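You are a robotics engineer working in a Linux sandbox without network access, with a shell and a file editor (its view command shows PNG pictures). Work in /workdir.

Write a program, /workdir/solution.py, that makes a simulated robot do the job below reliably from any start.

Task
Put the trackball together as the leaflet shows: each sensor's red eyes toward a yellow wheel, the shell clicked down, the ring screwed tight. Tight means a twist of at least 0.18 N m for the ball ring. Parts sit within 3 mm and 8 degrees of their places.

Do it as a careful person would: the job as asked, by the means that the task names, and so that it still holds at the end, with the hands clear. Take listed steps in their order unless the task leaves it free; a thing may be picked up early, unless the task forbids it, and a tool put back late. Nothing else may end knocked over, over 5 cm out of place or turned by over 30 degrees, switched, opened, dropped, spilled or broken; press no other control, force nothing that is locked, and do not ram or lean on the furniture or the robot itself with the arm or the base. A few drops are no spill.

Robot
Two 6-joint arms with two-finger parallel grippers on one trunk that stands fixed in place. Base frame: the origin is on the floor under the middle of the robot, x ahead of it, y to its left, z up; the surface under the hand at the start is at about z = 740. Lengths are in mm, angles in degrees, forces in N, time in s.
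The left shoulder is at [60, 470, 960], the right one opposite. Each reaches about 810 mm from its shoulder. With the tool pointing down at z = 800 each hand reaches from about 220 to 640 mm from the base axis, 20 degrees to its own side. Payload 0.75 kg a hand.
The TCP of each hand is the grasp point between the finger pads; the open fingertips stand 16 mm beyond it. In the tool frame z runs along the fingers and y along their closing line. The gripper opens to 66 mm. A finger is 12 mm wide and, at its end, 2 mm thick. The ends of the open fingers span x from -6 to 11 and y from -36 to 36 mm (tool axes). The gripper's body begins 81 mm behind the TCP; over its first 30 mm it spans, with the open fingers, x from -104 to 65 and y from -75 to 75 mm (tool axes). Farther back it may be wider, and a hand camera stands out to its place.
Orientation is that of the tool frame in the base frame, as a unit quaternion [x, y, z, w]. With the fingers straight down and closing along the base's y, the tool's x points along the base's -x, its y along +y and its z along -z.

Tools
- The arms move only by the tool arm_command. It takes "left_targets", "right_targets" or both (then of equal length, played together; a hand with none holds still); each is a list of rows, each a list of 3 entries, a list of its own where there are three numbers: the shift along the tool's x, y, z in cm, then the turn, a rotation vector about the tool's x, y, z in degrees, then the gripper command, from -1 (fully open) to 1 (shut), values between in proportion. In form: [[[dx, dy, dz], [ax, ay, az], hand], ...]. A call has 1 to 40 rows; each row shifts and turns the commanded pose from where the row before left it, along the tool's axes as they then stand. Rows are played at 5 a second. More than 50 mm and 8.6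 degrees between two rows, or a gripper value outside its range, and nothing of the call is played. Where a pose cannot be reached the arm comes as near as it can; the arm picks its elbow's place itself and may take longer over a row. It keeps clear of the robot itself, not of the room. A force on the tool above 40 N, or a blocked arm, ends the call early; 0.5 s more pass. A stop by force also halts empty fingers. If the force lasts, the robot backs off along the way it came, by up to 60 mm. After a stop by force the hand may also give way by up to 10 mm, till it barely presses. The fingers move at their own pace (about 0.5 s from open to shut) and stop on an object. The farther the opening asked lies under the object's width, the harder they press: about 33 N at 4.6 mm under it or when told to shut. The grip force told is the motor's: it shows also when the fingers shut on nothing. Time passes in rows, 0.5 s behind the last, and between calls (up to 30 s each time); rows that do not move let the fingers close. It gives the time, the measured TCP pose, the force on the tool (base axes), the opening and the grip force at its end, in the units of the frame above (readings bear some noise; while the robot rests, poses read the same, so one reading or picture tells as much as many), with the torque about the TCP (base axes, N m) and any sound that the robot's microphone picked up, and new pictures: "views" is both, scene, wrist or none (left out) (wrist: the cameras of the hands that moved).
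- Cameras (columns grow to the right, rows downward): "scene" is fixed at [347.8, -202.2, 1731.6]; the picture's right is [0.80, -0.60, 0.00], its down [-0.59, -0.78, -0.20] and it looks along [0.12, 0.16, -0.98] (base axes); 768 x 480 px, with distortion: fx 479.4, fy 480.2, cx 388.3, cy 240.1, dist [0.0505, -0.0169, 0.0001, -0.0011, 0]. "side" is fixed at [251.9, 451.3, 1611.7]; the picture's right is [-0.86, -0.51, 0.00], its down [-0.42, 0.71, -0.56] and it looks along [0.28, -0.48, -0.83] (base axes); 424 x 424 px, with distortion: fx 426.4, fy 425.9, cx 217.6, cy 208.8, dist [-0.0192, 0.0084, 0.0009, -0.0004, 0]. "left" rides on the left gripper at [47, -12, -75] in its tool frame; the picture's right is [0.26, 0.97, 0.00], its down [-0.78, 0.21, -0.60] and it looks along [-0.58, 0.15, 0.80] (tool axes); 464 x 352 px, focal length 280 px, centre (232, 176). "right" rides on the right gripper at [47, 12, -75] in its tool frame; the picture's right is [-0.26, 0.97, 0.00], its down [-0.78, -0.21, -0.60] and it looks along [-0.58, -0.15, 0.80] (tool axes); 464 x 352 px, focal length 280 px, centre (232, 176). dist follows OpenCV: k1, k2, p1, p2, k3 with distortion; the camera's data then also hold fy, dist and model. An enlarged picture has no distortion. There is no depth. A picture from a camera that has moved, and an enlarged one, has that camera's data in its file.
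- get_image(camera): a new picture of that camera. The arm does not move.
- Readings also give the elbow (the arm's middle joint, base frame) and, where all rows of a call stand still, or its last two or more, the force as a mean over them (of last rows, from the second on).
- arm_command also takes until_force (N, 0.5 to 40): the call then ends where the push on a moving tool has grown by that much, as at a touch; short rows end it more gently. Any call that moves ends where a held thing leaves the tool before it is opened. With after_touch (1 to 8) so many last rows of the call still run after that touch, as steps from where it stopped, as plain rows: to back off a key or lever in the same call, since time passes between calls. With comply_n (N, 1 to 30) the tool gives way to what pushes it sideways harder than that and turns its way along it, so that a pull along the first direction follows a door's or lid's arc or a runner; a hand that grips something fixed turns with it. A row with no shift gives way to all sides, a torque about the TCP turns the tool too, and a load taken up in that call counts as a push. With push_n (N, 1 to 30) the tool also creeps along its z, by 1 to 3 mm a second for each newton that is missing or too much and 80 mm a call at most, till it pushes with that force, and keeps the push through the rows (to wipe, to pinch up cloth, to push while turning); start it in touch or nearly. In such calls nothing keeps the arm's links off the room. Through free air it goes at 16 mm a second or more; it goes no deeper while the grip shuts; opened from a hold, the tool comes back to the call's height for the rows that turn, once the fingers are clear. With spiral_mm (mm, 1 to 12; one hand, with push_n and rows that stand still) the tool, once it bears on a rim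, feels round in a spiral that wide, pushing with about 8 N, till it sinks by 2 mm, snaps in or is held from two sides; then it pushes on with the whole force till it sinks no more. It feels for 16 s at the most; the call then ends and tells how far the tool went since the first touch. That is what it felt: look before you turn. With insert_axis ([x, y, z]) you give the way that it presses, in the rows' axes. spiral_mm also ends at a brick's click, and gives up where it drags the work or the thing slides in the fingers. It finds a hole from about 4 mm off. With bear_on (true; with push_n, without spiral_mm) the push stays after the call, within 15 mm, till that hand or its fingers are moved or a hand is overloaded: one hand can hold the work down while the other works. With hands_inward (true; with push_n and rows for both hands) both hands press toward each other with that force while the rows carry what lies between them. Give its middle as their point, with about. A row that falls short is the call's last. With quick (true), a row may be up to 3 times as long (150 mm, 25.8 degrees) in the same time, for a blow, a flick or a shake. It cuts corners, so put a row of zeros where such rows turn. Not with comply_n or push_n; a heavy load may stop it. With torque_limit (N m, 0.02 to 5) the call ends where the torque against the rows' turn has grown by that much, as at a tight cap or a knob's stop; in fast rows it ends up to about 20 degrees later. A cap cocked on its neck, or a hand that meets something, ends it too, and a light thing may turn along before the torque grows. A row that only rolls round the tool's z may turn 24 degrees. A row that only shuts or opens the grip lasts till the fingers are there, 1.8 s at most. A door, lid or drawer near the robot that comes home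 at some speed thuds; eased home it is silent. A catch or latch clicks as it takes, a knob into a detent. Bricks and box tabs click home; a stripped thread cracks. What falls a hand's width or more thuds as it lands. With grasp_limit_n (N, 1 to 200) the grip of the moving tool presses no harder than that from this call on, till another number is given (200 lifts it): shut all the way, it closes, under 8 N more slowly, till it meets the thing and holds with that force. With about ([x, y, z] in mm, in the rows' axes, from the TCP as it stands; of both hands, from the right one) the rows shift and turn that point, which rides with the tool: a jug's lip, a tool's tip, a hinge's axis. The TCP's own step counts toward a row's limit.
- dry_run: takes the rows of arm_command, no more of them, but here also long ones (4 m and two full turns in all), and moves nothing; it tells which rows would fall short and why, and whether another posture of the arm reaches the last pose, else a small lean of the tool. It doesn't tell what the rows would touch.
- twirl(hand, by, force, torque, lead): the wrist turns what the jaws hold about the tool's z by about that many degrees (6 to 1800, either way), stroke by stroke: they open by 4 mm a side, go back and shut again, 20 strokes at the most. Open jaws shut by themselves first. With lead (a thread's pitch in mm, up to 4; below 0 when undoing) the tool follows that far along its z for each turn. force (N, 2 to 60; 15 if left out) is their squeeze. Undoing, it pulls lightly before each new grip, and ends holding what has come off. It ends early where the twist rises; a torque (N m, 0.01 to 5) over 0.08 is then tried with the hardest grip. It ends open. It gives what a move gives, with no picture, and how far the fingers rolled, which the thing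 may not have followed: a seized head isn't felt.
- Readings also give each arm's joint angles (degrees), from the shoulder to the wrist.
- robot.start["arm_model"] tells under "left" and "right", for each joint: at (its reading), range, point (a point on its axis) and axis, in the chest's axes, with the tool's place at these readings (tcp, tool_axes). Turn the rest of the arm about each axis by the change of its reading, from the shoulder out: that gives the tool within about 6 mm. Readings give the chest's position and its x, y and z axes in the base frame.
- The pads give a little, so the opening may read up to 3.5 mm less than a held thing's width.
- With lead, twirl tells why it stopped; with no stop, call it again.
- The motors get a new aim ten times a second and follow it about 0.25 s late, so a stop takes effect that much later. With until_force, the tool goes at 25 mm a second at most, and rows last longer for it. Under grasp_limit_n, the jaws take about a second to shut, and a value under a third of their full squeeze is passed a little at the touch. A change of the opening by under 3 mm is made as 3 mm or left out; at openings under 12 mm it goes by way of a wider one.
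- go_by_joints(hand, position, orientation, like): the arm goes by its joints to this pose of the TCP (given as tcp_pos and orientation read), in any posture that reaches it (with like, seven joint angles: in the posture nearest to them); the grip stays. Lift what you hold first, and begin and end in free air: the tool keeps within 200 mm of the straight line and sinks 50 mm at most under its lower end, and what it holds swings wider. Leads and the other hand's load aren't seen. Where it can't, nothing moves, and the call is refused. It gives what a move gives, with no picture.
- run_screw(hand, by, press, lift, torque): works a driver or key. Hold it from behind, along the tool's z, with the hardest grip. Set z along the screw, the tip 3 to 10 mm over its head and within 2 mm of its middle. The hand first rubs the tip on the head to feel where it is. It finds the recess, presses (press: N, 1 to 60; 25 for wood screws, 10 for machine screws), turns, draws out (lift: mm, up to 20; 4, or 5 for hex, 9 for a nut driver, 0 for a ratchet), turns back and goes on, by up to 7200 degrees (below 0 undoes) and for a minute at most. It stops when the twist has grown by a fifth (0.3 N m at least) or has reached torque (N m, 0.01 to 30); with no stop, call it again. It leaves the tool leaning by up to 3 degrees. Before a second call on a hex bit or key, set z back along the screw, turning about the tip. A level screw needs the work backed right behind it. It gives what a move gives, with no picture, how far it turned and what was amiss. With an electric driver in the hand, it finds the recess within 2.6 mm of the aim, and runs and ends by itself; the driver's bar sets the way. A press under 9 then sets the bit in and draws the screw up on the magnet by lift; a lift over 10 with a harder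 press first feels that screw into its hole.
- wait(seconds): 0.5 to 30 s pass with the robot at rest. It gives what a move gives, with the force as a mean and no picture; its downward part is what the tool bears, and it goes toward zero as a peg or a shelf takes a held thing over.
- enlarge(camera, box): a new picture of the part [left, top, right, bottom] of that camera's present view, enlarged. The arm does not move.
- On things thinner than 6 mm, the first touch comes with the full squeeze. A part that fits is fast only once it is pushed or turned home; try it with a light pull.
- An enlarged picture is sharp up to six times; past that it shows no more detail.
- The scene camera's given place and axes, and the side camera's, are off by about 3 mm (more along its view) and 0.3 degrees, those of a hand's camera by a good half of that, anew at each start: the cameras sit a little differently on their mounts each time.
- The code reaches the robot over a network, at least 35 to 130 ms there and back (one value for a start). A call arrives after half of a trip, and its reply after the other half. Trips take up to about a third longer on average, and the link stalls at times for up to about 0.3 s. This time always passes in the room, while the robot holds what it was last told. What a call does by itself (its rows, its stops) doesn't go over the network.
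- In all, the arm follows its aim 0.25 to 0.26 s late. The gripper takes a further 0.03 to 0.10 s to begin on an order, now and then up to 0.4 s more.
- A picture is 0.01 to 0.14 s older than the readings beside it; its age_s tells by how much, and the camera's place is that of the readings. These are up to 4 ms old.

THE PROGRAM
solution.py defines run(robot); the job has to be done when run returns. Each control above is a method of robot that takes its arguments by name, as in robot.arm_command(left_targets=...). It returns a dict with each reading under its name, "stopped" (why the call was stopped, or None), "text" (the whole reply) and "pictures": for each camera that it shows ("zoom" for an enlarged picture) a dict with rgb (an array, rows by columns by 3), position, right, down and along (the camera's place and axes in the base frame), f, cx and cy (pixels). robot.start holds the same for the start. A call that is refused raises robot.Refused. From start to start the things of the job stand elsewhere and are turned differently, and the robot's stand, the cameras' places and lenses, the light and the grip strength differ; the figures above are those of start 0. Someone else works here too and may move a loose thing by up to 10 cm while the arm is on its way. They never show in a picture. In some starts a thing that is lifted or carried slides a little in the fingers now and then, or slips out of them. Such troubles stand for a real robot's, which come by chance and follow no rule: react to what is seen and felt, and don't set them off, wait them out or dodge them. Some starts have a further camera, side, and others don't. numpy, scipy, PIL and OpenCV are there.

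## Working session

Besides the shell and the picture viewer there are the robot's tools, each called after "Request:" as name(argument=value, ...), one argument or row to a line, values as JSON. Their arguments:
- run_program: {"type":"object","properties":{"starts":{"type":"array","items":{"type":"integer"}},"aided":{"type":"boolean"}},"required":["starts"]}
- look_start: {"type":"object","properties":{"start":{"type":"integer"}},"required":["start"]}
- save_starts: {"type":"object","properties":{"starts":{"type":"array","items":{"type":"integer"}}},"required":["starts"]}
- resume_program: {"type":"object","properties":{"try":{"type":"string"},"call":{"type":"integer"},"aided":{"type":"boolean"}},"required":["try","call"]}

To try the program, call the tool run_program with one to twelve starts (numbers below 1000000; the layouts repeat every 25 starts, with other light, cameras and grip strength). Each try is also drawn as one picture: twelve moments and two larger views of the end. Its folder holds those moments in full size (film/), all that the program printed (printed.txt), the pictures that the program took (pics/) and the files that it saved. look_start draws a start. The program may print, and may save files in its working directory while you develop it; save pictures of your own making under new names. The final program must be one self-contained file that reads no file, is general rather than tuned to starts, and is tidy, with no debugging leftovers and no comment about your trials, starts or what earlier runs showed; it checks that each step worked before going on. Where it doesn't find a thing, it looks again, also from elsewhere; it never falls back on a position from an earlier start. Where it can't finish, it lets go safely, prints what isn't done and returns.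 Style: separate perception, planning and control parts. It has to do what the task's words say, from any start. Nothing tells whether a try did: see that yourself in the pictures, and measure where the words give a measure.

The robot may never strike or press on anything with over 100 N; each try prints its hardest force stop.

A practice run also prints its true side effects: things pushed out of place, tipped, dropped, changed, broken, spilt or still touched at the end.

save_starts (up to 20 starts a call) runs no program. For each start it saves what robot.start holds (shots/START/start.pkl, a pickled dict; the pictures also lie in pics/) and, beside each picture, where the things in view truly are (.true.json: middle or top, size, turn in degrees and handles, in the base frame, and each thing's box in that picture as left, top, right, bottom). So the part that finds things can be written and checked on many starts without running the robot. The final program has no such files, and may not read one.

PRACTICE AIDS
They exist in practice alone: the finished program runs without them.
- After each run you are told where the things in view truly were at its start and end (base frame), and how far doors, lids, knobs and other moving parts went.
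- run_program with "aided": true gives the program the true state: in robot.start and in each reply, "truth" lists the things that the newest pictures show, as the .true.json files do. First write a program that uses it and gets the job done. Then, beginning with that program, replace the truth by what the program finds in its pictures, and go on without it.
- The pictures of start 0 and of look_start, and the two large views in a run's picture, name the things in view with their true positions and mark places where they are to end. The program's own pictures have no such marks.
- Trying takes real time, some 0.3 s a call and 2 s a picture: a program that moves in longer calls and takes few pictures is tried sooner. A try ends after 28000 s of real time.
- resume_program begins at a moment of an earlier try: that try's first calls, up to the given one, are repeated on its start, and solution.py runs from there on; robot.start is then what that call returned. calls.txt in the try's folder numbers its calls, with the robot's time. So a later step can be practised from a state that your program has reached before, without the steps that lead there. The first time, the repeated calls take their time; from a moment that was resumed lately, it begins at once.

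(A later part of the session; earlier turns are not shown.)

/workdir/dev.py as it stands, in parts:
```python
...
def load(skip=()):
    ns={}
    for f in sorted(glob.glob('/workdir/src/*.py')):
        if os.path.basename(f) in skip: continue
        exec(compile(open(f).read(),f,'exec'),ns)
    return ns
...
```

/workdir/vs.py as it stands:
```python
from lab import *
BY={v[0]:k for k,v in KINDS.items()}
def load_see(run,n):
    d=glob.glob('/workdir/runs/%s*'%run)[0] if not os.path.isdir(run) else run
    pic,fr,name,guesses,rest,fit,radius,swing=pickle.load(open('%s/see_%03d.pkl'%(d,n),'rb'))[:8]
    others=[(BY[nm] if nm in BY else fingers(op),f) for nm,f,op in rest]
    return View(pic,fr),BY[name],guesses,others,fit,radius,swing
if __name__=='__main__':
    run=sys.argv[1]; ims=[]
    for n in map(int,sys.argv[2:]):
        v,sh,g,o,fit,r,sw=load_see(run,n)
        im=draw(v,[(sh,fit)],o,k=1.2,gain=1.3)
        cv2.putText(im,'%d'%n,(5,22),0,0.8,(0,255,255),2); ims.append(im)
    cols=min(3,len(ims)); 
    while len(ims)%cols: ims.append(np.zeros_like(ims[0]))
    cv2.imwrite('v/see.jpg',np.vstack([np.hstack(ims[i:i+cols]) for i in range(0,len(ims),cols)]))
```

```bash
cd /workdir && export OMP_NUM_THREADS=1 OPENBLAS_NUM_THREADS=1 && python vs.py runs/039_start104 11 13 22 1 17 18
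```

```text
(no output)
```

View /workdir/v/see.jpg

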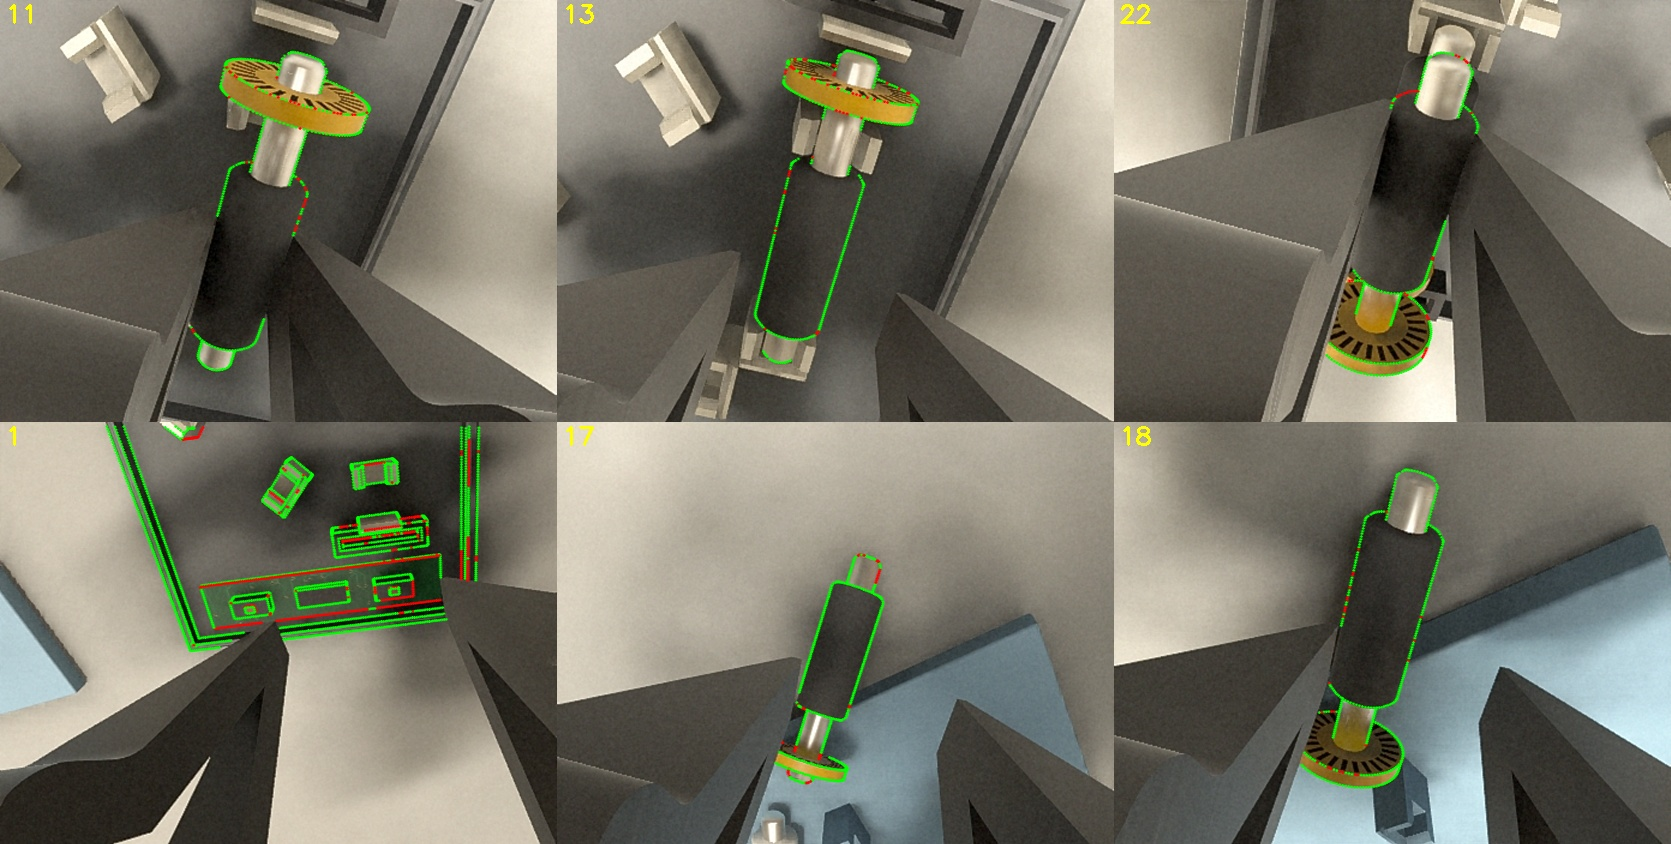

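```bash
cd /workdir && awk '$2>545 && $2<720' runs/039_start101/calls.txt | head -60; python -c "
import pickle
s=pickle.load(open('shots/1/start.pkl','rb'))
for k in ('left','right'): print(k,s['arm_model'][k]['range'],s['arm_model'][k]['at'])"; grep -n -A6 'see#86' runs/039_start101/printed.txt; grep -B3 -A3 'stroke 0' runs/039_start110/printed.txt runs/039_start109/printed.txt
```

```text
345 546.0 s arm_command
346 546.0 s enlarge
347 546.3 s enlarge
348 548.4 s arm_command
349 553.8 s arm_command
350 557.6 s arm_command
351 559.4 s arm_command
352 559.4 s enlarge
353 559.6 s enlarge
354 561.7 s arm_command
355 562.5 s arm_command
356 563.3 s arm_command
357 564.0 s arm_command
358 569.4 s arm_command
359 578.1 s arm_command
360 579.6 s arm_command
361 588.2 s arm_command
362 589.8 s arm_command
363 598.4 s arm_command
364 600.0 s arm_command
365 608.5 s arm_command
366 610.1 s arm_command
367 618.7 s arm_command
368 620.3 s arm_command
369 629.0 s arm_command
370 630.5 s arm_command
371 639.1 s arm_command
372 640.7 s arm_command
373 649.3 s arm_command
374 650.9 s arm_command
375 659.5 s arm_command
376 661.0 s arm_command
377 669.6 s arm_command
378 671.2 s arm_command
379 679.8 s arm_command
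380 681.3 s arm_command
381 686.1 s arm_command
382 693.9 s arm_command
383 695.2 s arm_command
384 698.3 s go_by_joints
385 699.0 s go_by_joints
386 699.1 s enlarge
387 699.2 s enlarge
388 699.2 s enlarge
389 699.3 s enlarge
390 699.4 s enlarge
391 699.5 s enlarge
392 705.6 s arm_command
393 707.6 s arm_command
394 707.6 s enlarge
395 708.1 s enlarge
396 710.1 s arm_command
397 710.9 s arm_command
398 711.6 s arm_command
399 712.4 s arm_command
400 718.2 s arm_command
left [[-175.0, 175.0], [-104.0, 70.0], [0.0, 0.0], [2.0, 178.0], [-175.0, 175.0], [-105.0, 126.0], [-175.0, 175.0]] [60.42, 16.08, 0.0, 70.31, 0.06, 94.95, 60.12]
right [[-175.0, 175.0], [-104.0, 70.0], [0.0, 0.0], [2.0, 178.0], [-175.0, 175.0], [-105.0, 126.0], [-175.0, 175.0]] [60.34, 15.49, 0.0, 67.98, 0.03, 97.76, 60.04]
264: 559   see#86 shell r12 s0.99 l0.97 /1 n128 (-1.57 -2.10 -0.17 | -0.7 0.4 0.1)
265- 559    base [286.3 40.1 740.0 | -0.2 -0.4 yaw -97.7] [ 0.04 -0.08 -0.4   0.84  0.32  1.28]
266- 559   see#87 ring r4 s0.87 l0.89 /2 n211 (-0.04 -0.85 0.79 | 0.3 -0.6 -0.1)
267-Setback: the left hand does not come to rest at its place.
268- 699 survey scene shell(286 39 747;-98) leaflet(647 -91 740;-79) roller (470 215 740;-90) shell h(458 -165 740;-80)
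269- 707   see#88 shell r30 s0.98 l0.99 /2 n125 (-1.35 0.64 -0.03 | -0.2 0.1 -0.0)
270- 707    base [286.3 39.0 740.0 | 0.0 -0.0 yaw -97.7] [ 0.16 -0.08 -0.39  0.79  0.14  1.44]
runs/039_start110/printed.txt- 798       sink (0.07 0.25 -0.95 | -0.2 -0.0 0.1) lag 0.1 [-0.9 -0.6  2.8]
runs/039_start110/printed.txt- 799       sink (0.07 0.25 -0.75 | -0.2 -0.0 0.1) lag 0.9 [-0.2  0.4  2.3]
runs/039_start110/printed.txt- 800       sink (0.08 0.54 0.25 | -0.2 -0.0 0.1) lag 0.9 [-0.5  0.1  2.5]
runs/039_start110/printed.txt: 802 stroke 0 idle 0.04 height 38.4 width 52.8
runs/039_start110/printed.txt- 804       roll 3.0 j6 -158.4 twist 0.13 [1.9 1.3 9.8]
runs/039_start110/printed.txt- 805       roll 6.0 j6 -152.5 twist 0.12 [0.7 0.2 9.2]
runs/039_start110/printed.txt- 806       roll 10.2 j6 -142.2 twist 0.16 [-1.8 -3.4  9.6]
--
runs/039_start109/printed.txt- 794       sink (0.26 -0.76 -6.20 | 0.2 0.2 0.1) lag 2.2 [-0.2 -1.2  2.1]
runs/039_start109/printed.txt- 796       sink (-0.07 -0.69 -1.68 | 0.2 0.2 0.1) lag 1.7 [0.4 1.1 2.7]
runs/039_start109/printed.txt- 797       sink (-0.13 -0.62 0.24 | 0.2 0.2 0.1) lag 1.5 [-0.8  0.1  2.4]
runs/039_start109/printed.txt: 798 stroke 0 idle 0.08 height 38.6 width 52.6
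runs/039_start109/printed.txt- 800       roll 3.0 j6 -158.2 twist 0.11 [-1.6 -3.9  9.5]
runs/039_start109/printed.txt- 801       roll 6.0 j6 -153.0 twist 0.14 [-2.7 -5.3  7.6]
runs/039_start109/printed.txt- 802       roll 10.8 j6 -141.7 twist 0.14 [ 0.  -1.2  9.7]
```

View /workdir/runs/039_start101/film.png

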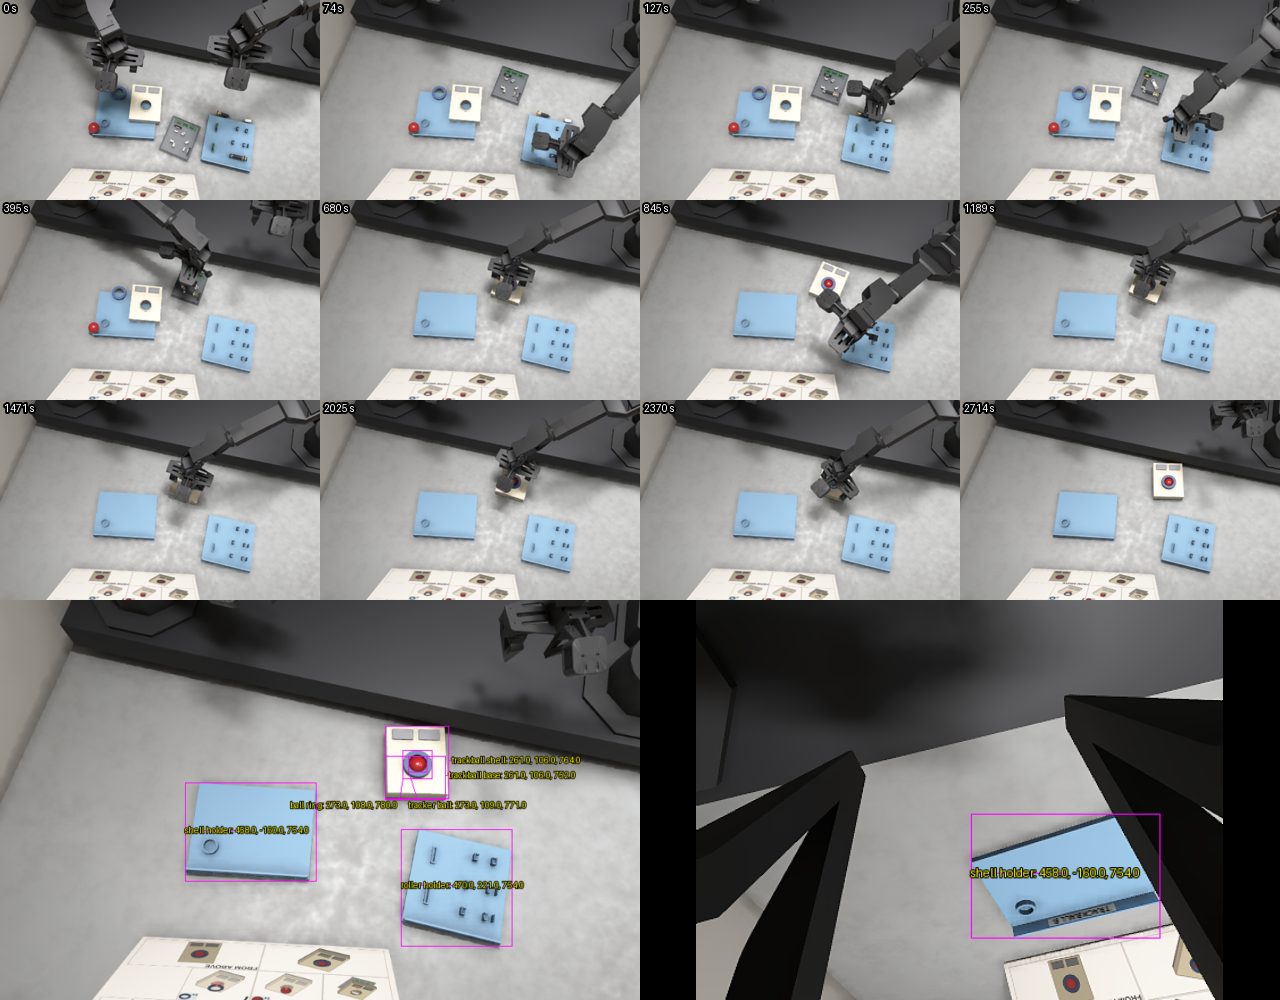

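```bash
cd /workdir && for r in 110 109; do echo == $r; grep -v -e ' sink ' -e ' haul ' -e '   base ' -e 'see#.* base r12' -e ' roll [0-9]' -e 'see#.* shell r12' -e 'holder r16' -e ' press ' runs/039_start$r/printed.txt | cut -c1-150 | awk '/see#/{split($0,a," s0\\."); if ($0 ~ / s0\.[89]/ && $0 !~ / l0\.[0-3]/ && $0 !~ /r12|r4/) next} {print}'; done
```

```text
== 110
   3 mount left 0.82 (0.22 1.33 -3.31 | -0.1 -0.2 -0.1)
   8 mount right 0.85 (0.73 1.45 -0.66 | -0.2 -0.1 0.1)
  10 survey scene shell(510 -178 748;-96) base(574 26 741;-35) leaflet(692 104 740;-95) roller (516 214 741;-90) shell h(511 -222 741;-96) ball(566 -3
  22 pick base left [576.0 25.6 740.0 | -0.0 0.0 yaw -34.9] cost 78 w 30.2 43.2 prog 0.6 tilt 18
  28    settled 1 (0.34 -0.13 -0.77 | 0.2 -0.0 0.1)
  34    width 43.5
Setback: the grip on the base failed.
  44 survey scene shell(510 -178 748;-96) base(574 26 741;-35) leaflet(692 104 740;-95) roller (516 214 741;-90) shell h(511 -222 741;-96) ball(566 -3
  57   see#3 base r30 s0.79 l1.00 /3 n363 (1.85 -1.12 0.95 | -0.1 0.1 0.1)
  57 pick base left [575.2 25.3 740.0 | -0.0 0.0 yaw -35.1] cost 80 w 12.7 25.7 prog 1.0 tilt 30
  65    settled 3 (0.12 -0.46 0.23 | 0.0 0.0 0.1)
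  72    at (-0.34 -0.22 0.14 | -0.2 -0.0 -0.1)
  73    width 12.5
 122 pick encoder roller left [532.0 333.6 746.9 | -5.4 -0.0 yaw -164.0] cost 2 w 12.0 24 prog 1 tilt 5
 127    settled 1 (-0.19 0.67 -0.50 | 0.3 0.1 0.0)
 133    at (1.22 0.56 0.41 | 0.1 0.2 0.2)
 134    width 10.7
 137 seat encoder roller left
 160    settled 4 (-0.18 0.21 1.48 | -0.0 -0.1 -0.1)
 167    down (0.73 -0.17 -0.50 | -0.1 -0.3 0.1)
 173   see#14 encoder roller r4 s0.87 l0.85 /1 n362 (0.56 -0.19 -0.84 | 0.3 -0.7 0.1)
 188 pick encoder roller left [560.3 253.5 757.4 | -6.6 -0.0 yaw 23.4] cost 132 w 20.0 27 prog 0 tilt 17
 215    settled 3 (-0.17 0.00 0.17 | -0.1 0.1 0.2)
 222    at (0.26 0.25 0.49 | -0.1 0.1 0.0)
 224    width 18.6
 227 lay down encoder roller [296.5 217.6 747.7 | 24.4 -0.0 yaw 89.4]
 267 pick encoder roller left [297.5 239.6 745.8 | -4.8 -0.3 yaw 90.1] cost 7 w 12.0 24 prog 1 tilt 5
 272    settled 1 (-0.07 -0.27 0.30 | 0.0 -0.2 -0.0)
 277    at (-0.70 -0.08 -0.49 | 0.0 -0.2 -0.0)
 278    width 10.7
 281 seat encoder roller left
 304    settled 6 (-0.24 0.23 1.57 | 0.2 -0.1 0.2)
 310    down (-0.07 -0.59 -0.13 | -0.4 0.2 -0.2)
 315   see#26 encoder roller r4 s0.90 l0.78 /2 n366 (0.02 0.32 -0.64 | 0.1 -0.4 -0.0)
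 325   see#28 idler roller r18 s0.78 l0.97 /6 n192 (2.46 -0.74 -1.02 | 1.8 -0.7 0.6)
 325 pick idler roller left [490.5 201.9 755.8 | 0.7 -0.0 yaw 18.6] cost 1 w 12.0 24 prog 1 tilt 1
 331    settled 2 (-0.07 -0.70 -0.89 | 0.2 -0.1 0.2)
 337    at (0.31 -0.91 -0.11 | 0.3 -0.2 0.2)
 339    width 10.7
 342 seat idler roller left
 360    settled 3 (0.34 -0.25 1.12 | 0.1 0.1 -0.1)
 366    down (0.53 0.01 0.00 | 0.1 -0.1 -179.9)
 371   see#35 idler roller r4 s0.99 l0.91 /2 n176 (0.14 -0.09 -0.75 | -0.4 -1.0 0.1)
 385 pick sensor left [474.2 165.5 762.0 | -2.7 0.1 yaw -90.4] cost 6 w 24.0 36 prog 1 tilt 3
 388   see#38 sensor r6 s0.73 l0.83 /3 n320 (-0.04 0.08 0.37 | 0.3 0.1 -0.1)
 391    settled 2 (0.35 -0.63 -0.99 | 0.1 0.0 0.2)
 397    at (0.26 -0.40 0.30 | 0.1 0.0 0.3)
 399    width 22.9
 402 seat sensor left
 424   see#42 sensor r5 s0.74 l0.73 /4 n287 (0.14 0.05 0.10 | 0.3 -0.4 -0.1)
 426    settled 1 (0.13 -0.37 -0.85 | -0.0 0.1 0.1)
 434    down (-0.23 0.09 -0.54 | -0.1 0.1 0.0)
 440   see#44 sensor r4 s0.67 l0.63 /4 n258 (0.44 -0.23 -0.87 | 0.2 -0.8 -0.0)
 461   see#46 sensor r18 s0.50 l0.00 /5 n135 (-9.65 -1.13 -6.39 | 0.6 8.1 -0.2)
Setback: the sensor is not where it was.
 470 survey scene shell(511 -179 746;-96) base(289 13 741;-32) leaflet(692 104 740;-95) roller (516 214 740;-90) shell h(511 -222 741;-96) ball(566 -3
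 480   see#47 base r30 s0.74 l0.81 /3 n346 (-1.83 3.19 -1.39 | 0.2 0.5 -0.3)
 490 pick sensor left [547.0 164.3 762.4 | -11.1 -5.1 yaw -89.2] cost 17 w 24.0 36 prog 1 tilt 6
 492   see#50 sensor r6 s0.73 l0.88 /3 n272 (0.18 0.88 0.57 | 3.1 -0.1 -0.1)
 500    settled 4 (0.13 -0.74 -0.93 | 0.3 -0.1 -0.0)
 506    at (-0.04 1.69 0.10 | 0.0 -0.3 0.1)
 508    width 22.9
 511   see#51 sensor r5 s0.77 l0.76 /4 n310 (0.72 -0.16 2.39 | -0.6 -7.9 1.0)
 511 seat sensor left
 529   see#54 sensor r5 s0.73 l0.72 /4 n292 (0.20 0.08 0.19 | 0.1 -0.4 -0.0)
 536    settled 4 (0.29 0.04 0.78 | -0.1 -0.2 -0.0)
 544    down (-0.30 -0.82 -0.08 | -0.3 0.3 0.0)
 549   see#56 sensor r4 s0.66 l0.73 /4 n234 (0.47 0.10 -0.93 | -0.3 1.7 0.1)
 561   see#58 encoder roller r4 s0.81 l0.78 /1 n368 (0.60 -0.33 -0.42 | -0.8 -0.2 -0.1)
 561   see#59 encoder roller r4 s0.91 l0.61 /1 n375 (-0.22 0.01 -0.31 | 1.9 -0.2 0.2)
 561   see#60 idler roller r4 s0.77 l0.99 /1 n184 (0.25 -0.09 -0.26 | -0.7 -0.1 0.2)
 561   see#61 sensor r4 s0.71 l0.82 /4 n292 (0.88 -2.36 2.31 | -1.8 -0.7 -0.1)
 561   see#62 sensor r12 s0.81 l0.00 /5 n322 (-2.33 -8.02 3.25 | 2.3 3.6 -0.0)
 561   see#63 sensor r4 s0.74 l0.88 /4 n263 (0.36 0.66 3.88 | 1.2 -0.1 180.0)
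 561   see#64 sensor r12 s0.86 l0.86 /5 n385 (0.33 5.28 10.32 | -0.4 1.8 0.1)
 571   see#66 sensor r4 s0.91 l0.92 /3 n318 (0.15 -0.40 0.26 | -0.1 0.5 0.1)
 582   see#68 sensor r4 s0.92 l0.95 /2 n326 (-0.02 -0.18 0.53 | 0.3 0.6 0.2)
 596   see#69 base r30 s0.75 l0.94 /6 n343 (9.79 4.79 -0.58 | -0.5 -0.8 2.5)
 607 pick shell right [512.2 -167.9 748.2 | 0.3 0.1 yaw -95.9] cost 0 w 45.4 58 prog 1 tilt 0
 611    settled 1 (-0.17 -0.24 0.59 | 0.1 -0.0 0.0)
 614    at (0.03 -0.27 0.28 | 0.1 -0.0 0.0)
 616    width 44.1
 619 seat shell right
 631    settled 1 (0.04 -0.39 -1.03 | -0.0 -0.2 -0.2)
 637    down (-0.09 0.82 0.61 | 0.2 -0.0 0.2)
 642    SOUND ['heard: snap']
 664 pick ball right [564.0 -305.4 768.1 | -0.0 0.0 yaw 98.7] cost 0 w 38.1 54 prog 1 tilt 0
 668    settled 1 (-0.12 -0.23 -1.14 | -0.0 -0.0 0.1)
 675    at (0.55 0.69 -0.01 | 0.1 -0.1 0.0)
 677    width 36.2
 680   see#79 ball r5 s0.70 l0.83 /1 n74 (-0.27 -0.26 0.19 | 0.0 0.0 0.0)
 680 seat ball right
 691   see#82 ball r5 s0.74 l0.83 /1 n78 (-0.30 -0.03 0.87 | -0.0 0.0 0.0)
 704    settled 7 (-0.07 0.71 0.71 | -0.3 -0.0 -0.1)
 708    down (-0.15 1.10 14.93 | -0.2 0.3 -179.8)
 714   see#84 ball r4 s1.00 l0.86 /3 n66 (0.34 -0.23 0.27 | 0.0 -0.0 0.0)
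 731 pick ring right [441.2 -320.0 747.4 | 0.5 -0.7 yaw -90.5] cost 11 w 53.2 66 prog 1 tilt 1
 736    settled 1 (-0.30 0.35 -0.42 | -0.1 -0.2 0.3)
 740    at (-1.14 0.43 -0.27 | -0.0 -0.1 0.3)
 742    width 52.8
 745 seat ring right
 765    settled 5 (0.18 0.24 0.35 | 0.1 0.1 -0.0)
 770    down (-0.10 0.51 0.59 | 0.0 0.2 -60.0)
 775   see#93 ring r4 s0.84 l0.91 /1 n204 (-0.01 0.79 0.34 | 0.1 0.2 -1.1)
 785   see#95 ring r4 s0.84 l0.88 /1 n198 (-0.14 0.29 0.39 | 0.1 0.3 1.9)
 795    settled 2 (-0.07 0.35 -0.81 | -0.1 0.0 0.1)
 802 stroke 0 idle 0.04 height 38.4 width 52.8
 842   see#97 ring r4 s0.88 l0.89 /1 n211 (-0.04 0.47 -1.24 | 0.2 0.4 -1.5)
 850    settled 1 (0.57 -0.12 -1.35 | 0.1 -0.2 0.0)
 855 stroke 1 idle 0.07 height 36.8 width 52.2
 884   see#99 ring r4 s0.80 l0.88 /1 n200 (-0.28 -0.22 -2.63 | -0.1 0.5 -0.3)
The trackball is assembled.
== 109
   3 mount left 0.87 (2.57 -2.59 -3.98 | 0.1 0.0 -0.3)
   7 mount right 0.85 (1.27 -0.90 -2.11 | 0.1 -0.1 0.1)
   9 survey scene shell(551 -151 748;-96) base(562 24 740;-102) leaflet(710 -31 740;-89) roller (525 221 741;-85) shell h(556 -196 740;-96) ball(568 -
  22 pick base left [560.4 23.4 740.1 | -0.1 0.0 yaw -101.6] cost 48 w 7.65 20.65 prog 0.6 tilt 24
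  32    settled 4 (-0.31 0.50 -0.12 | -0.1 -0.2 0.2)
  36    at (-0.12 0.78 -0.58 | -0.2 0.0 0.0)
  38    width 7.4
  72 pick base left [395.4 13.2 740.0 | -0.1 -0.1 yaw -102.0] cost 0 w 12.7 25.7 prog 1.0 tilt 0
  76    settled 1 (-0.52 -0.64 -0.04 | 0.2 0.1 -0.1)
  80    at (-0.51 -0.58 0.17 | 0.1 0.2 -0.1)
  82    width 12.4
 115 pick encoder roller left [519.8 314.8 751.3 | -20.5 -0.7 yaw 142.8] cost 39 w 12.0 17 prog 1 tilt 22
 120    settled 1 (0.18 0.08 0.80 | -0.3 -0.1 0.0)
 125    at (0.19 0.33 0.12 | -0.5 -0.0 0.1)
 126    width 10.6
 129 seat encoder roller left
 158    settled 6 (-0.66 -0.28 -0.41 | 0.0 -0.1 -0.2)
 165    down (0.92 0.47 -0.77 | -0.0 -0.3 0.1)
 170   see#15 encoder roller r4 s0.90 l0.95 /1 n379 (0.46 0.22 -0.63 | -0.2 -0.5 -0.0)
 191 pick encoder roller left [484.4 240.9 757.9 | -5.2 0.0 yaw 116.9] cost 93 w 12.0 17 prog 1 tilt 30
 199    settled 1 (0.69 0.07 -0.29 | 0.3 -0.2 0.0)
 208    at (1.32 -0.86 -0.68 | 0.2 0.5 0.1)
 210    width 10.4
 213 seat encoder roller left
 228    settled 1 (-0.06 -0.49 0.34 | 0.2 0.1 -0.0)
 231    down (0.66 -2.54 9.11 | -0.8 -0.4 0.0)
 242    settled 6 (-0.22 0.08 0.06 | 0.0 -0.2 0.1)
 249    down (0.66 -0.21 -0.09 | -0.0 -0.2 0.1)
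 255   see#26 encoder roller r4 s0.87 l0.96 /1 n342 (-0.31 0.38 -0.77 | -0.1 -0.6 -0.0)
 269 pick idler roller left [468.9 79.3 746.2 | 1.5 0.1 yaw 175.2] cost 2 w 12.0 24 prog 1 tilt 2
 279    settled 4 (0.14 0.10 1.24 | -0.1 -0.0 -0.2)
 284    at (0.82 0.19 0.63 | -0.2 0.2 -0.2)
 286    width 10.6
 289 seat idler roller left
 303    settled 2 (-0.08 0.35 -0.60 | -0.1 -0.3 0.1)
 310    down (-0.03 0.83 -0.56 | 0.3 -0.2 -0.0)
 315   see#34 idler roller r4 s0.99 l0.97 /2 n167 (-0.01 0.31 -0.41 | -0.8 -1.0 -0.1)
 324 pick sensor left [485.1 166.9 762.5 | -2.9 -0.1 yaw -85.1] cost 6 w 24.0 36 prog 1 tilt 3
 331    settled 3 (0.53 -0.11 0.40 | 0.1 0.1 -0.2)
 337    at (-0.19 0.55 -0.20 | 0.0 -0.1 -0.1)
 338    width 22.8
 341 seat sensor left
 352    settled 1 (-0.16 0.23 -0.27 | -0.2 0.0 0.1)
 361    down (0.68 0.76 -1.27 | 0.2 -0.1 0.1)
 366   see#43 sensor r4 s0.92 l0.94 /4 n287 (-0.08 0.24 0.27 | -0.1 0.4 -0.4)
 374 pick sensor left [559.7 173.9 763.5 | -3.2 0.7 yaw -84.9] cost 8 w 24.0 36 prog 1 tilt 7
 376   see#46 sensor r6 s0.73 l0.93 /2 n289 (-0.11 0.08 0.87 | 0.1 -1.1 -0.1)
 378    settled 1 (-0.37 0.02 1.58 | -0.1 -0.2 0.2)
 381    width 35.8
Setback: the grip on the sensor failed.
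 392 survey scene shell(551 -152 748;-96) base(287 33 741;-99) leaflet(710 -31 740;-89) roller (525 221 740;-85) shell h(556 -196 740;-96) ball(568 -3
 411 pick sensor left [560.1 172.7 763.7 | -2.0 0.6 yaw -85.8] cost 6 w 24.0 36 prog 1 tilt 6
 413   see#50 sensor r6 s0.77 l0.83 /3 n280 (-0.24 -0.16 -0.16 | -0.2 0.3 0.1)
 420    settled 4 (0.58 -0.25 0.46 | 0.1 0.1 -0.1)
 425    at (0.59 1.21 0.31 | -0.1 0.1 -0.1)
 427    width 22.8
 430 seat sensor left
 451   see#54 sensor r5 s0.73 l0.78 /4 n278 (-0.17 -0.12 -2.00 | -0.7 1.1 0.4)
 454    settled 2 (0.37 -0.54 -0.03 | -0.1 0.0 0.0)
 462    down (-0.38 -0.64 -1.07 | -0.3 0.1 -0.1)
 468   see#56 sensor r4 s0.62 l0.72 /4 n214 (0.55 -0.27 -0.89 | -0.3 1.5 -0.5)
 482   see#58 encoder roller r4 s0.94 l0.72 /1 n403 (0.51 0.18 0.01 | 0.2 0.1 0.2)
 482   see#59 encoder roller r4 s0.83 l0.91 /1 n297 (-0.35 0.17 -0.28 | -0.1 -0.7 0.1)
 482   see#60 idler roller r4 s0.95 l1.00 /2 n177 (-0.44 0.49 -1.24 | 0.6 1.3 0.1)
 482   see#61 sensor r4 s0.78 l0.59 /2 n317 (2.26 -1.75 2.10 | -2.8 -1.8 1.1)
 482   see#62 sensor r12 s0.77 l0.51 /3 n327 (2.65 -2.25 2.93 | -3.3 -1.9 1.4)
 482   see#63 sensor r4 s0.00 l0.00 /2 n0 (0.00 0.00 0.00 | 0.0 0.0 0.0)
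 482   see#64 sensor r12 s0.79 l0.00 /5 n47 (7.12 -8.89 2.56 | -4.4 0.5 172.6)
 493   see#66 sensor r4 s0.90 l0.93 /4 n282 (0.08 0.27 0.54 | 0.1 0.7 -0.3)
 504   see#68 sensor r4 s0.91 l0.95 /4 n324 (0.21 -0.45 0.52 | 0.2 1.1 0.1)
 527 pick shell right [549.6 -155.4 748.5 | 0.3 0.1 yaw -95.7] cost 11 w 45.4 58 prog 1 tilt 8
 537    settled 4 (0.54 0.76 0.60 | -0.1 0.0 0.0)
 541    at (-0.12 0.08 0.19 | -0.0 -0.1 -0.1)
 542    width 43.8
Setback: the right arm was stopped in row 12 (right hand): the held thing left the tool; the commanded pose is now the measured one.
 556 survey scene shell(558 -150 748;-99) base(286 33 741;-99) leaflet(710 -31 740;-89) roller (522 223 740;-86) shell h(556 -196 740;-96) ball(568 -3
 577 pick shell right [556.6 -154.5 748.5 | 0.4 0.0 yaw -98.8] cost 13 w 45.4 58 prog 1 tilt 8
 581    settled 1 (-0.55 0.48 -0.54 | -0.2 -0.1 -0.1)
 584    at (-0.71 -0.19 -0.00 | -0.0 0.0 -0.1)
 585    width 43.6
Setback: the right arm was stopped in row 12 (right hand): the held thing left the tool; the commanded pose is now the measured one.
 600 survey scene shell(564 -153 748;-102) base(286 33 741;-99) leaflet(710 -31 740;-89) roller (522 223 740;-86) shell h(556 -196 742;-96) ball(568 -
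 620 pick shell right [562.5 -156.8 748.5 | 0.5 -0.1 yaw -101.6] cost 17 w 45.4 58 prog 1 tilt 8
 635    settled 7 (0.48 -0.18 1.22 | 0.0 0.1 0.1)
 638    at (-0.43 -0.08 -0.29 | -0.0 -0.3 0.0)
 639    width 43.6
 642 seat shell right
 655    settled 2 (0.20 -0.06 0.67 | -0.1 -0.1 -0.1)
 659    down (0.02 0.56 1.07 | 0.2 0.2 0.1)
 665    SOUND ['heard: snap']
 685 pick ball right [567.8 -301.8 770.4 | 0.0 -0.0 yaw 170.6] cost 0 w 38.1 54 prog 1 tilt 0
 691    settled 2 (0.20 -0.14 0.64 | -0.0 0.2 -0.1)
 697    at (0.68 -0.48 -0.47 | -0.0 0.3 -0.2)
 698    width 36.2
 701   see#87 ball r5 s0.77 l0.84 /1 n82 (0.67 -0.12 1.17 | 0.0 -0.0 0.0)
 701 seat ball right
 711   see#90 ball r5 s0.76 l0.93 /1 n81 (-0.01 -0.05 -0.35 | 0.0 0.0 0.0)
 713    settled 1 (0.48 0.01 -0.82 | -0.0 0.1 0.1)
 717    down (-0.37 1.05 14.68 | 0.0 0.2 -90.0)
 723   see#92 ball r4 s0.99 l0.88 /3 n66 (0.15 0.32 0.38 | -0.0 0.0 0.0)
 731 pick ring right [502.6 -260.8 749.7 | 0.3 -0.1 yaw 179.0] cost 0 w 53.2 66 prog 1 tilt 0
 736    settled 1 (0.29 -0.59 -0.65 | 0.2 0.1 -0.3)
 740    at (0.29 -0.84 0.17 | 0.2 0.1 -0.3)
 742    width 52.4
 745 seat ring right
 757    settled 1 (-0.01 0.42 -0.26 | -0.2 -0.2 0.0)
 763    down (0.03 0.14 0.13 | 0.0 -0.1 -79.9)
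 768   see#101 ring r4 s0.86 l0.84 /1 n205 (0.14 0.28 0.48 | 0.5 0.1 0.2)
 782   see#103 ring r4 s0.88 l0.85 /1 n222 (-0.05 -0.16 0.57 | -0.4 0.2 0.6)
 793    settled 3 (-0.53 -0.25 0.01 | 0.1 -0.1 0.1)
 798 stroke 0 idle 0.08 height 38.6 width 52.6
 832   see#105 ring r4 s0.92 l0.88 /1 n222 (-0.06 0.02 -1.66 | -0.0 0.4 1.1)
 841    settled 1 (0.75 0.18 -1.22 | 0.2 0.1 -0.1)
 847 stroke 1 idle 0.11 height 36.3 width 52.0
 871   see#107 ring r4 s0.82 l0.87 /1 n205 (0.05 -0.32 -2.48 | -0.6 -0.2 1.7)
The trackball is assembled.
```

```bash
cd /workdir && awk '$1>=26 && $1<=35' runs/039_start110/printed.txt | cut -c1-150; echo; awk '$1>=374 && $1<=382' runs/039_start109/printed.txt| cut -c1-150; echo;  awk '$1>=519 && $1<=545' runs/039_start109/printed.txt| cut -c1-150;  awk '$1>=636 && $1<=650' runs/039_start109/printed.txt| cut -c1-150; echo; awk '$1>=455 && $1<=492' runs/039_start110/printed.txt | cut -c1-450; export OMP_NUM_THREADS=1; python vs.py runs/039_start110 45 46 49 50 2 36; cp v/see.jpg v/a.jpg; python vs.py runs/039_start109 46 72 76 80 81 82
```

```text
  28    settled 1 (0.34 -0.13 -0.77 | 0.2 -0.0 0.1)
  29       sink (-0.47 0.42 -7.52 | 0.1 0.4 0.1) lag -1.3 [-4.3  3.9  2.9]
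  31       sink (-0.58 -0.27 -4.88 | 0.2 0.1 0.1) lag 0.2 [-0.3  0.8  2.6]
  32       sink (0.35 -0.17 -3.49 | 0.2 0.2 0.1) lag 2.6 [-5.7  3.8  7.2]
  34       sink (0.28 -0.12 -3.46 | 0.2 0.2 0.1) lag 5.8 [-7.9  6.1 10.8]
  34    width 43.5

 374   see#44 roller holder r16 s0.75 l0.98 /2 n336 (1.63 -0.28 -1.75 | -0.3 -1.2 0.0)
 374   see#45 sensor r18 s0.91 l0.89 /3 n345 (1.07 -1.32 1.47 | 0.6 3.3 5.1)
 374 pick sensor left [559.7 173.9 763.5 | -3.2 0.7 yaw -84.9] cost 8 w 24.0 36 prog 1 tilt 7
 376   see#46 sensor r6 s0.73 l0.93 /2 n289 (-0.11 0.08 0.87 | 0.1 -1.1 -0.1)
 378    settled 1 (-0.37 0.02 1.58 | -0.1 -0.2 0.2)
 380       sink (-0.23 1.35 -11.21 | -0.3 -0.4 0.2) lag 3.8 [10.5 -7.2 -1.1]
 381       sink (-0.38 1.83 -10.08 | -0.5 -0.6 0.2) lag 6.6 [ 7.3 -5.7 -0.5]
 381    width 35.8

 519   see#70 base r12 s0.83 l0.97 /1 n375 (-0.56 -0.15 -0.08 | 0.4 -0.0 0.1)
 519    base [285.9 32.0 740.0 | -0.0 0.2 yaw -98.4] [-0.16  0.06 -0.15 -0.61 -0.66  1.82]
 527   see#71 shell r18 s0.93 l1.00 /4 n235 (4.07 -1.06 0.66 | 0.1 -0.3 0.4)
 527 pick shell right [549.6 -155.4 748.5 | 0.3 0.1 yaw -95.7] cost 11 w 45.4 58 prog 1 tilt 8
 529   see#72 shell r6 s0.90 l1.00 /2 n207 (0.01 -0.38 -0.03 | -0.0 -0.1 -0.0)
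 537    settled 4 (0.54 0.76 0.60 | -0.1 0.0 0.0)
 538       sink (-0.17 0.61 -3.73 | -0.2 0.1 0.0) lag 1.4 [-2.6 -1.   1.5]
 540       sink (-0.45 -0.02 -0.88 | -0.0 -0.1 -0.1) lag 2.3 [3.  0.5 2.7]
 541       sink (-0.12 0.08 0.19 | -0.0 -0.1 -0.1) lag 2.2 [0.7 1.7 2.4]
 541    at (-0.12 0.08 0.19 | -0.0 -0.1 -0.1)
 542    width 43.8
 636       sink (-1.08 -0.30 -4.24 | 0.1 -0.2 0.0) lag 2.6 [2.4 1.5 1.2]
 638       sink (-0.43 -0.08 -0.29 | -0.0 -0.3 0.0) lag 2.6 [2.1 0.9 2.8]
 638    at (-0.43 -0.08 -0.29 | -0.0 -0.3 0.0)
 639    width 43.6
 642   see#81 shell r5 s0.86 l1.00 /1 n167 (0.01 0.44 -0.13 | 0.2 0.0 -0.1)
 642 seat shell right

 461   see#45 roller holder r16 s0.77 l0.98 /1 n338 (0.76 0.01 1.45 | 0.5 0.1 -0.1)
 461   see#46 sensor r18 s0.50 l0.00 /5 n135 (-9.65 -1.13 -6.39 | 0.6 8.1 -0.2)
 470 survey scene shell(511 -179 746;-96) base(289 13 741;-32) leaflet(692 104 740;-95) roller (516 214 740;-90) shell h(511 -222 741;-96) ball(566 -311 768;99) ring(442 -323 750;-91) sensor(547 164 762;90)
 480   see#47 base r30 s0.74 l0.81 /3 n346 (-1.83 3.19 -1.39 | 0.2 0.5 -0.3)
 480    base [289.6 13.7 740.0 | -0.0 -0.0 yaw -32.3] [ 0.88 -0.31 -0.07 -0.11 -0.   -2.19]
 490   see#48 roller holder r16 s0.72 l0.97 /1 n305 (-0.57 1.14 -0.67 | 0.0 -0.0 -0.3)
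 490   see#49 sensor r18 s0.83 l0.93 /5 n287 (0.33 -0.01 0.44 | 17.2 8.2 -177.7)
 490 pick sensor left [547.0 164.3 762.4 | -11.1 -5.1 yaw -89.2] cost 17 w 24.0 36 prog 1 tilt 6
 492   see#50 sensor r6 s0.73 l0.88 /3 n272 (0.18 0.88 0.57 | 3.1 -0.1 -0.1)
```

View /workdir/v/a.jpg

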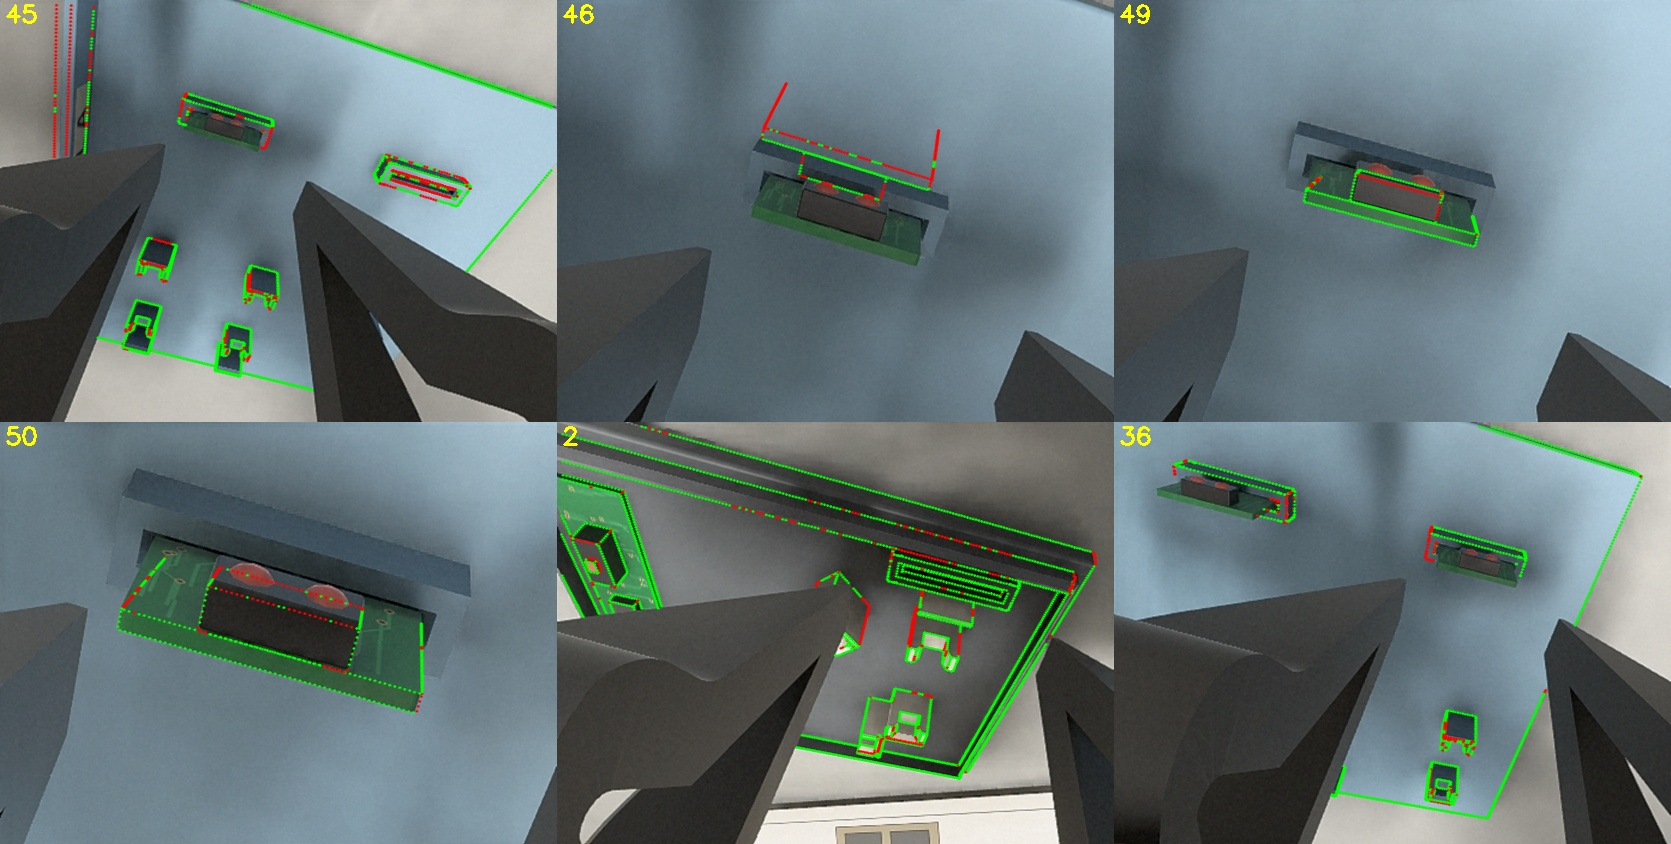

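View /workdir/v/see.jpg

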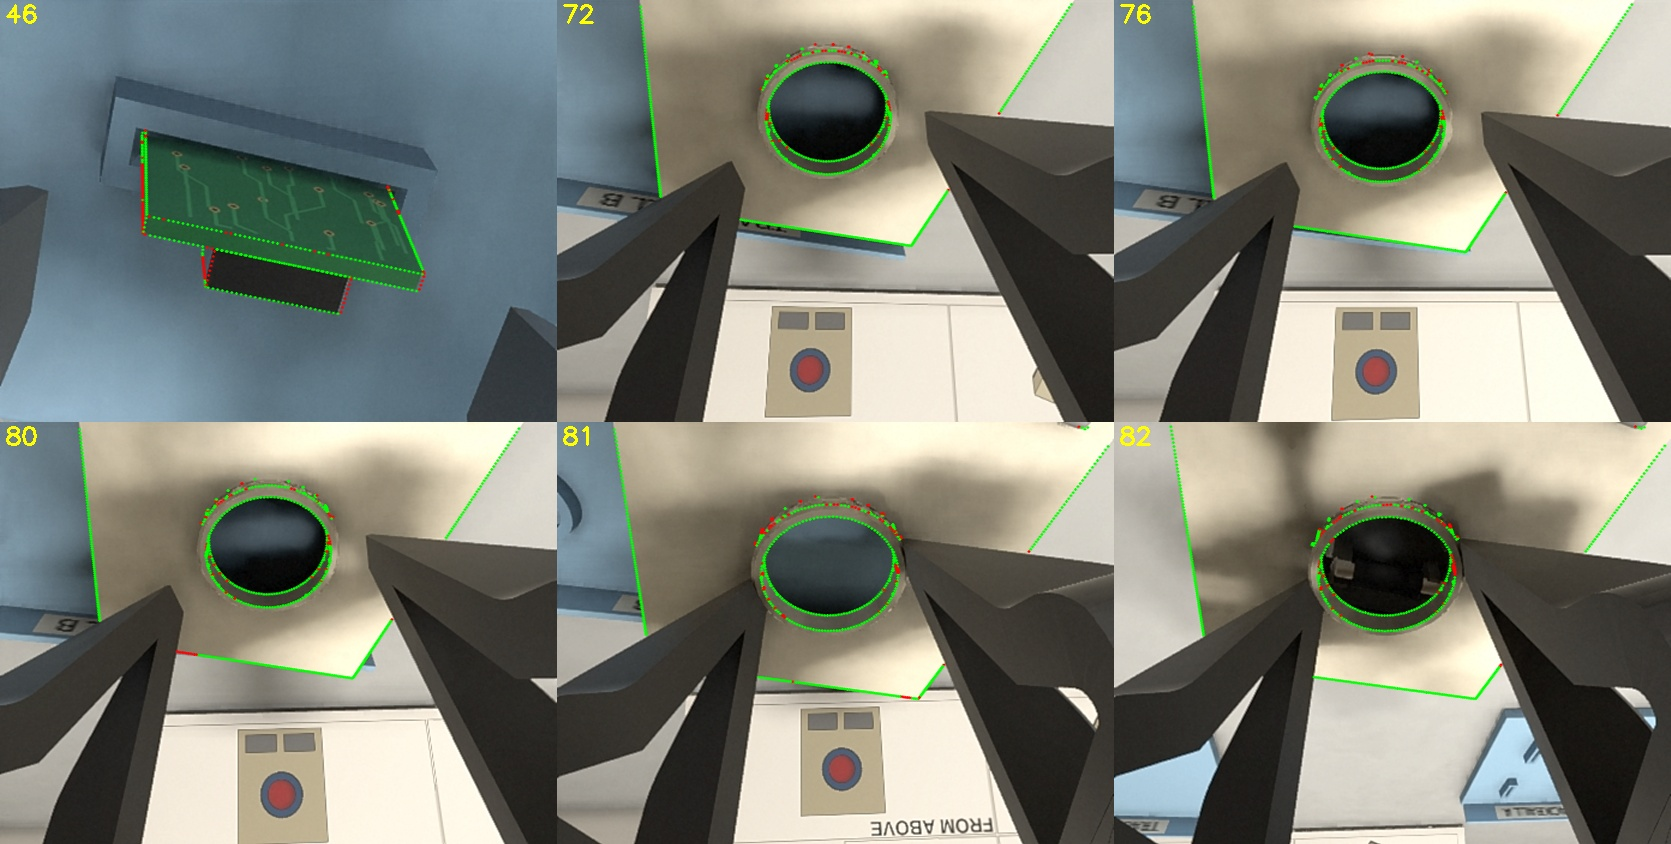

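```bash
cd /workdir && cat > solution.py <<'E'
def run(robot):
    r=robot.arm_command(left_targets=[[[0,0,0],[0,0,-23],-1]]*10); print(r['stopped'],'|',r['text'])
    r=robot.arm_command(left_targets=[[[0,0,0],[0,0,0],-1]]*2); print(r['stopped'],'|',r['text'][:900])
    r=robot.arm_command(left_targets=[[[0,0,0],[0,0,10],-1]]*2); print(r['stopped'],'|',r['text'][:900])
E
cat runs/039_start1{01,04,09,10}/printed.txt runs/038_start2/printed.txt | grep ' sink ' | sed -e 's/.*lag //' -e 's/[][]/ /g' | awk '{b=int($1+10)-10; n[b]++; s[b]=s[b]" "int($4+0.5)} END{for(b=-3;b<10;b++) print b, n[b], substr(s[b],1,200)}'
```

```text
-3  
-2 6  3 2 3 3 3 2
-1 47  2 2 1 4 3 3 3 3 2 3 3 2 2 3 3 3 3 3 2 1 2 2 2 2 4 3 3 3 2 2 2 3 2 4 2 3 3 3 2 3 2 2 3 3 4 2 2
0 94  2 3 2 3 5 5 6 2 2 3 1 3 3 3 3 2 2 2 6 2 2 3 3 4 3 2 2 3 2 2 4 2 3 4 4 2 2 2 3 3 2 2 3 5 3 3 3 3 3 3 3 3 3 3 3 3 3 2 3 3 2 3 2 2 3 2 4 2 3 3 2 3 2 2 3 3 2 2 2 2 2 2 2 2 2 2 3 2 5 3 3 2 2 2
1 75  3 3 2 2 4 3 2 6 4 3 2 6 2 3 2 2 4 2 3 5 2 3 2 2 2 3 3 2 2 6 3 2 2 2 3 3 3 3 3 3 2 3 3 2 2 2 2 4 3 3 3 2 4 3 3 6 2 3 3 2 2 2 4 3 3 2 3 2 2 2 3 3 3 2 3
2 44  2 6 4 7 3 3 1 2 3 3 2 2 4 6 7 -2 6 7 3 2 1 3 4 3 2 7 4 4 3 4 2 3 5 9 6 0 2 2 4 2 6 5 4 3
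3 28  8 8 2 4 3 3 10 7 8 2 3 2 7 0 10 2 3 9 2 2 4 2 7 -1 -1 3 2 1
4 18  11 9 4 9 13 8 3 10 8 13 6 8 7 9 7 9 9 6
5 16  10 11 7 9 8 12 12 7 10 11 8 8 8 8 11 7
6 13  11 13 8 10 0 0 12 7 9 1 13 10 0
7 13  15 12 10 11 17 13 19 17 10 13 13 0 13
8 4  14 14 12 11
9  
```

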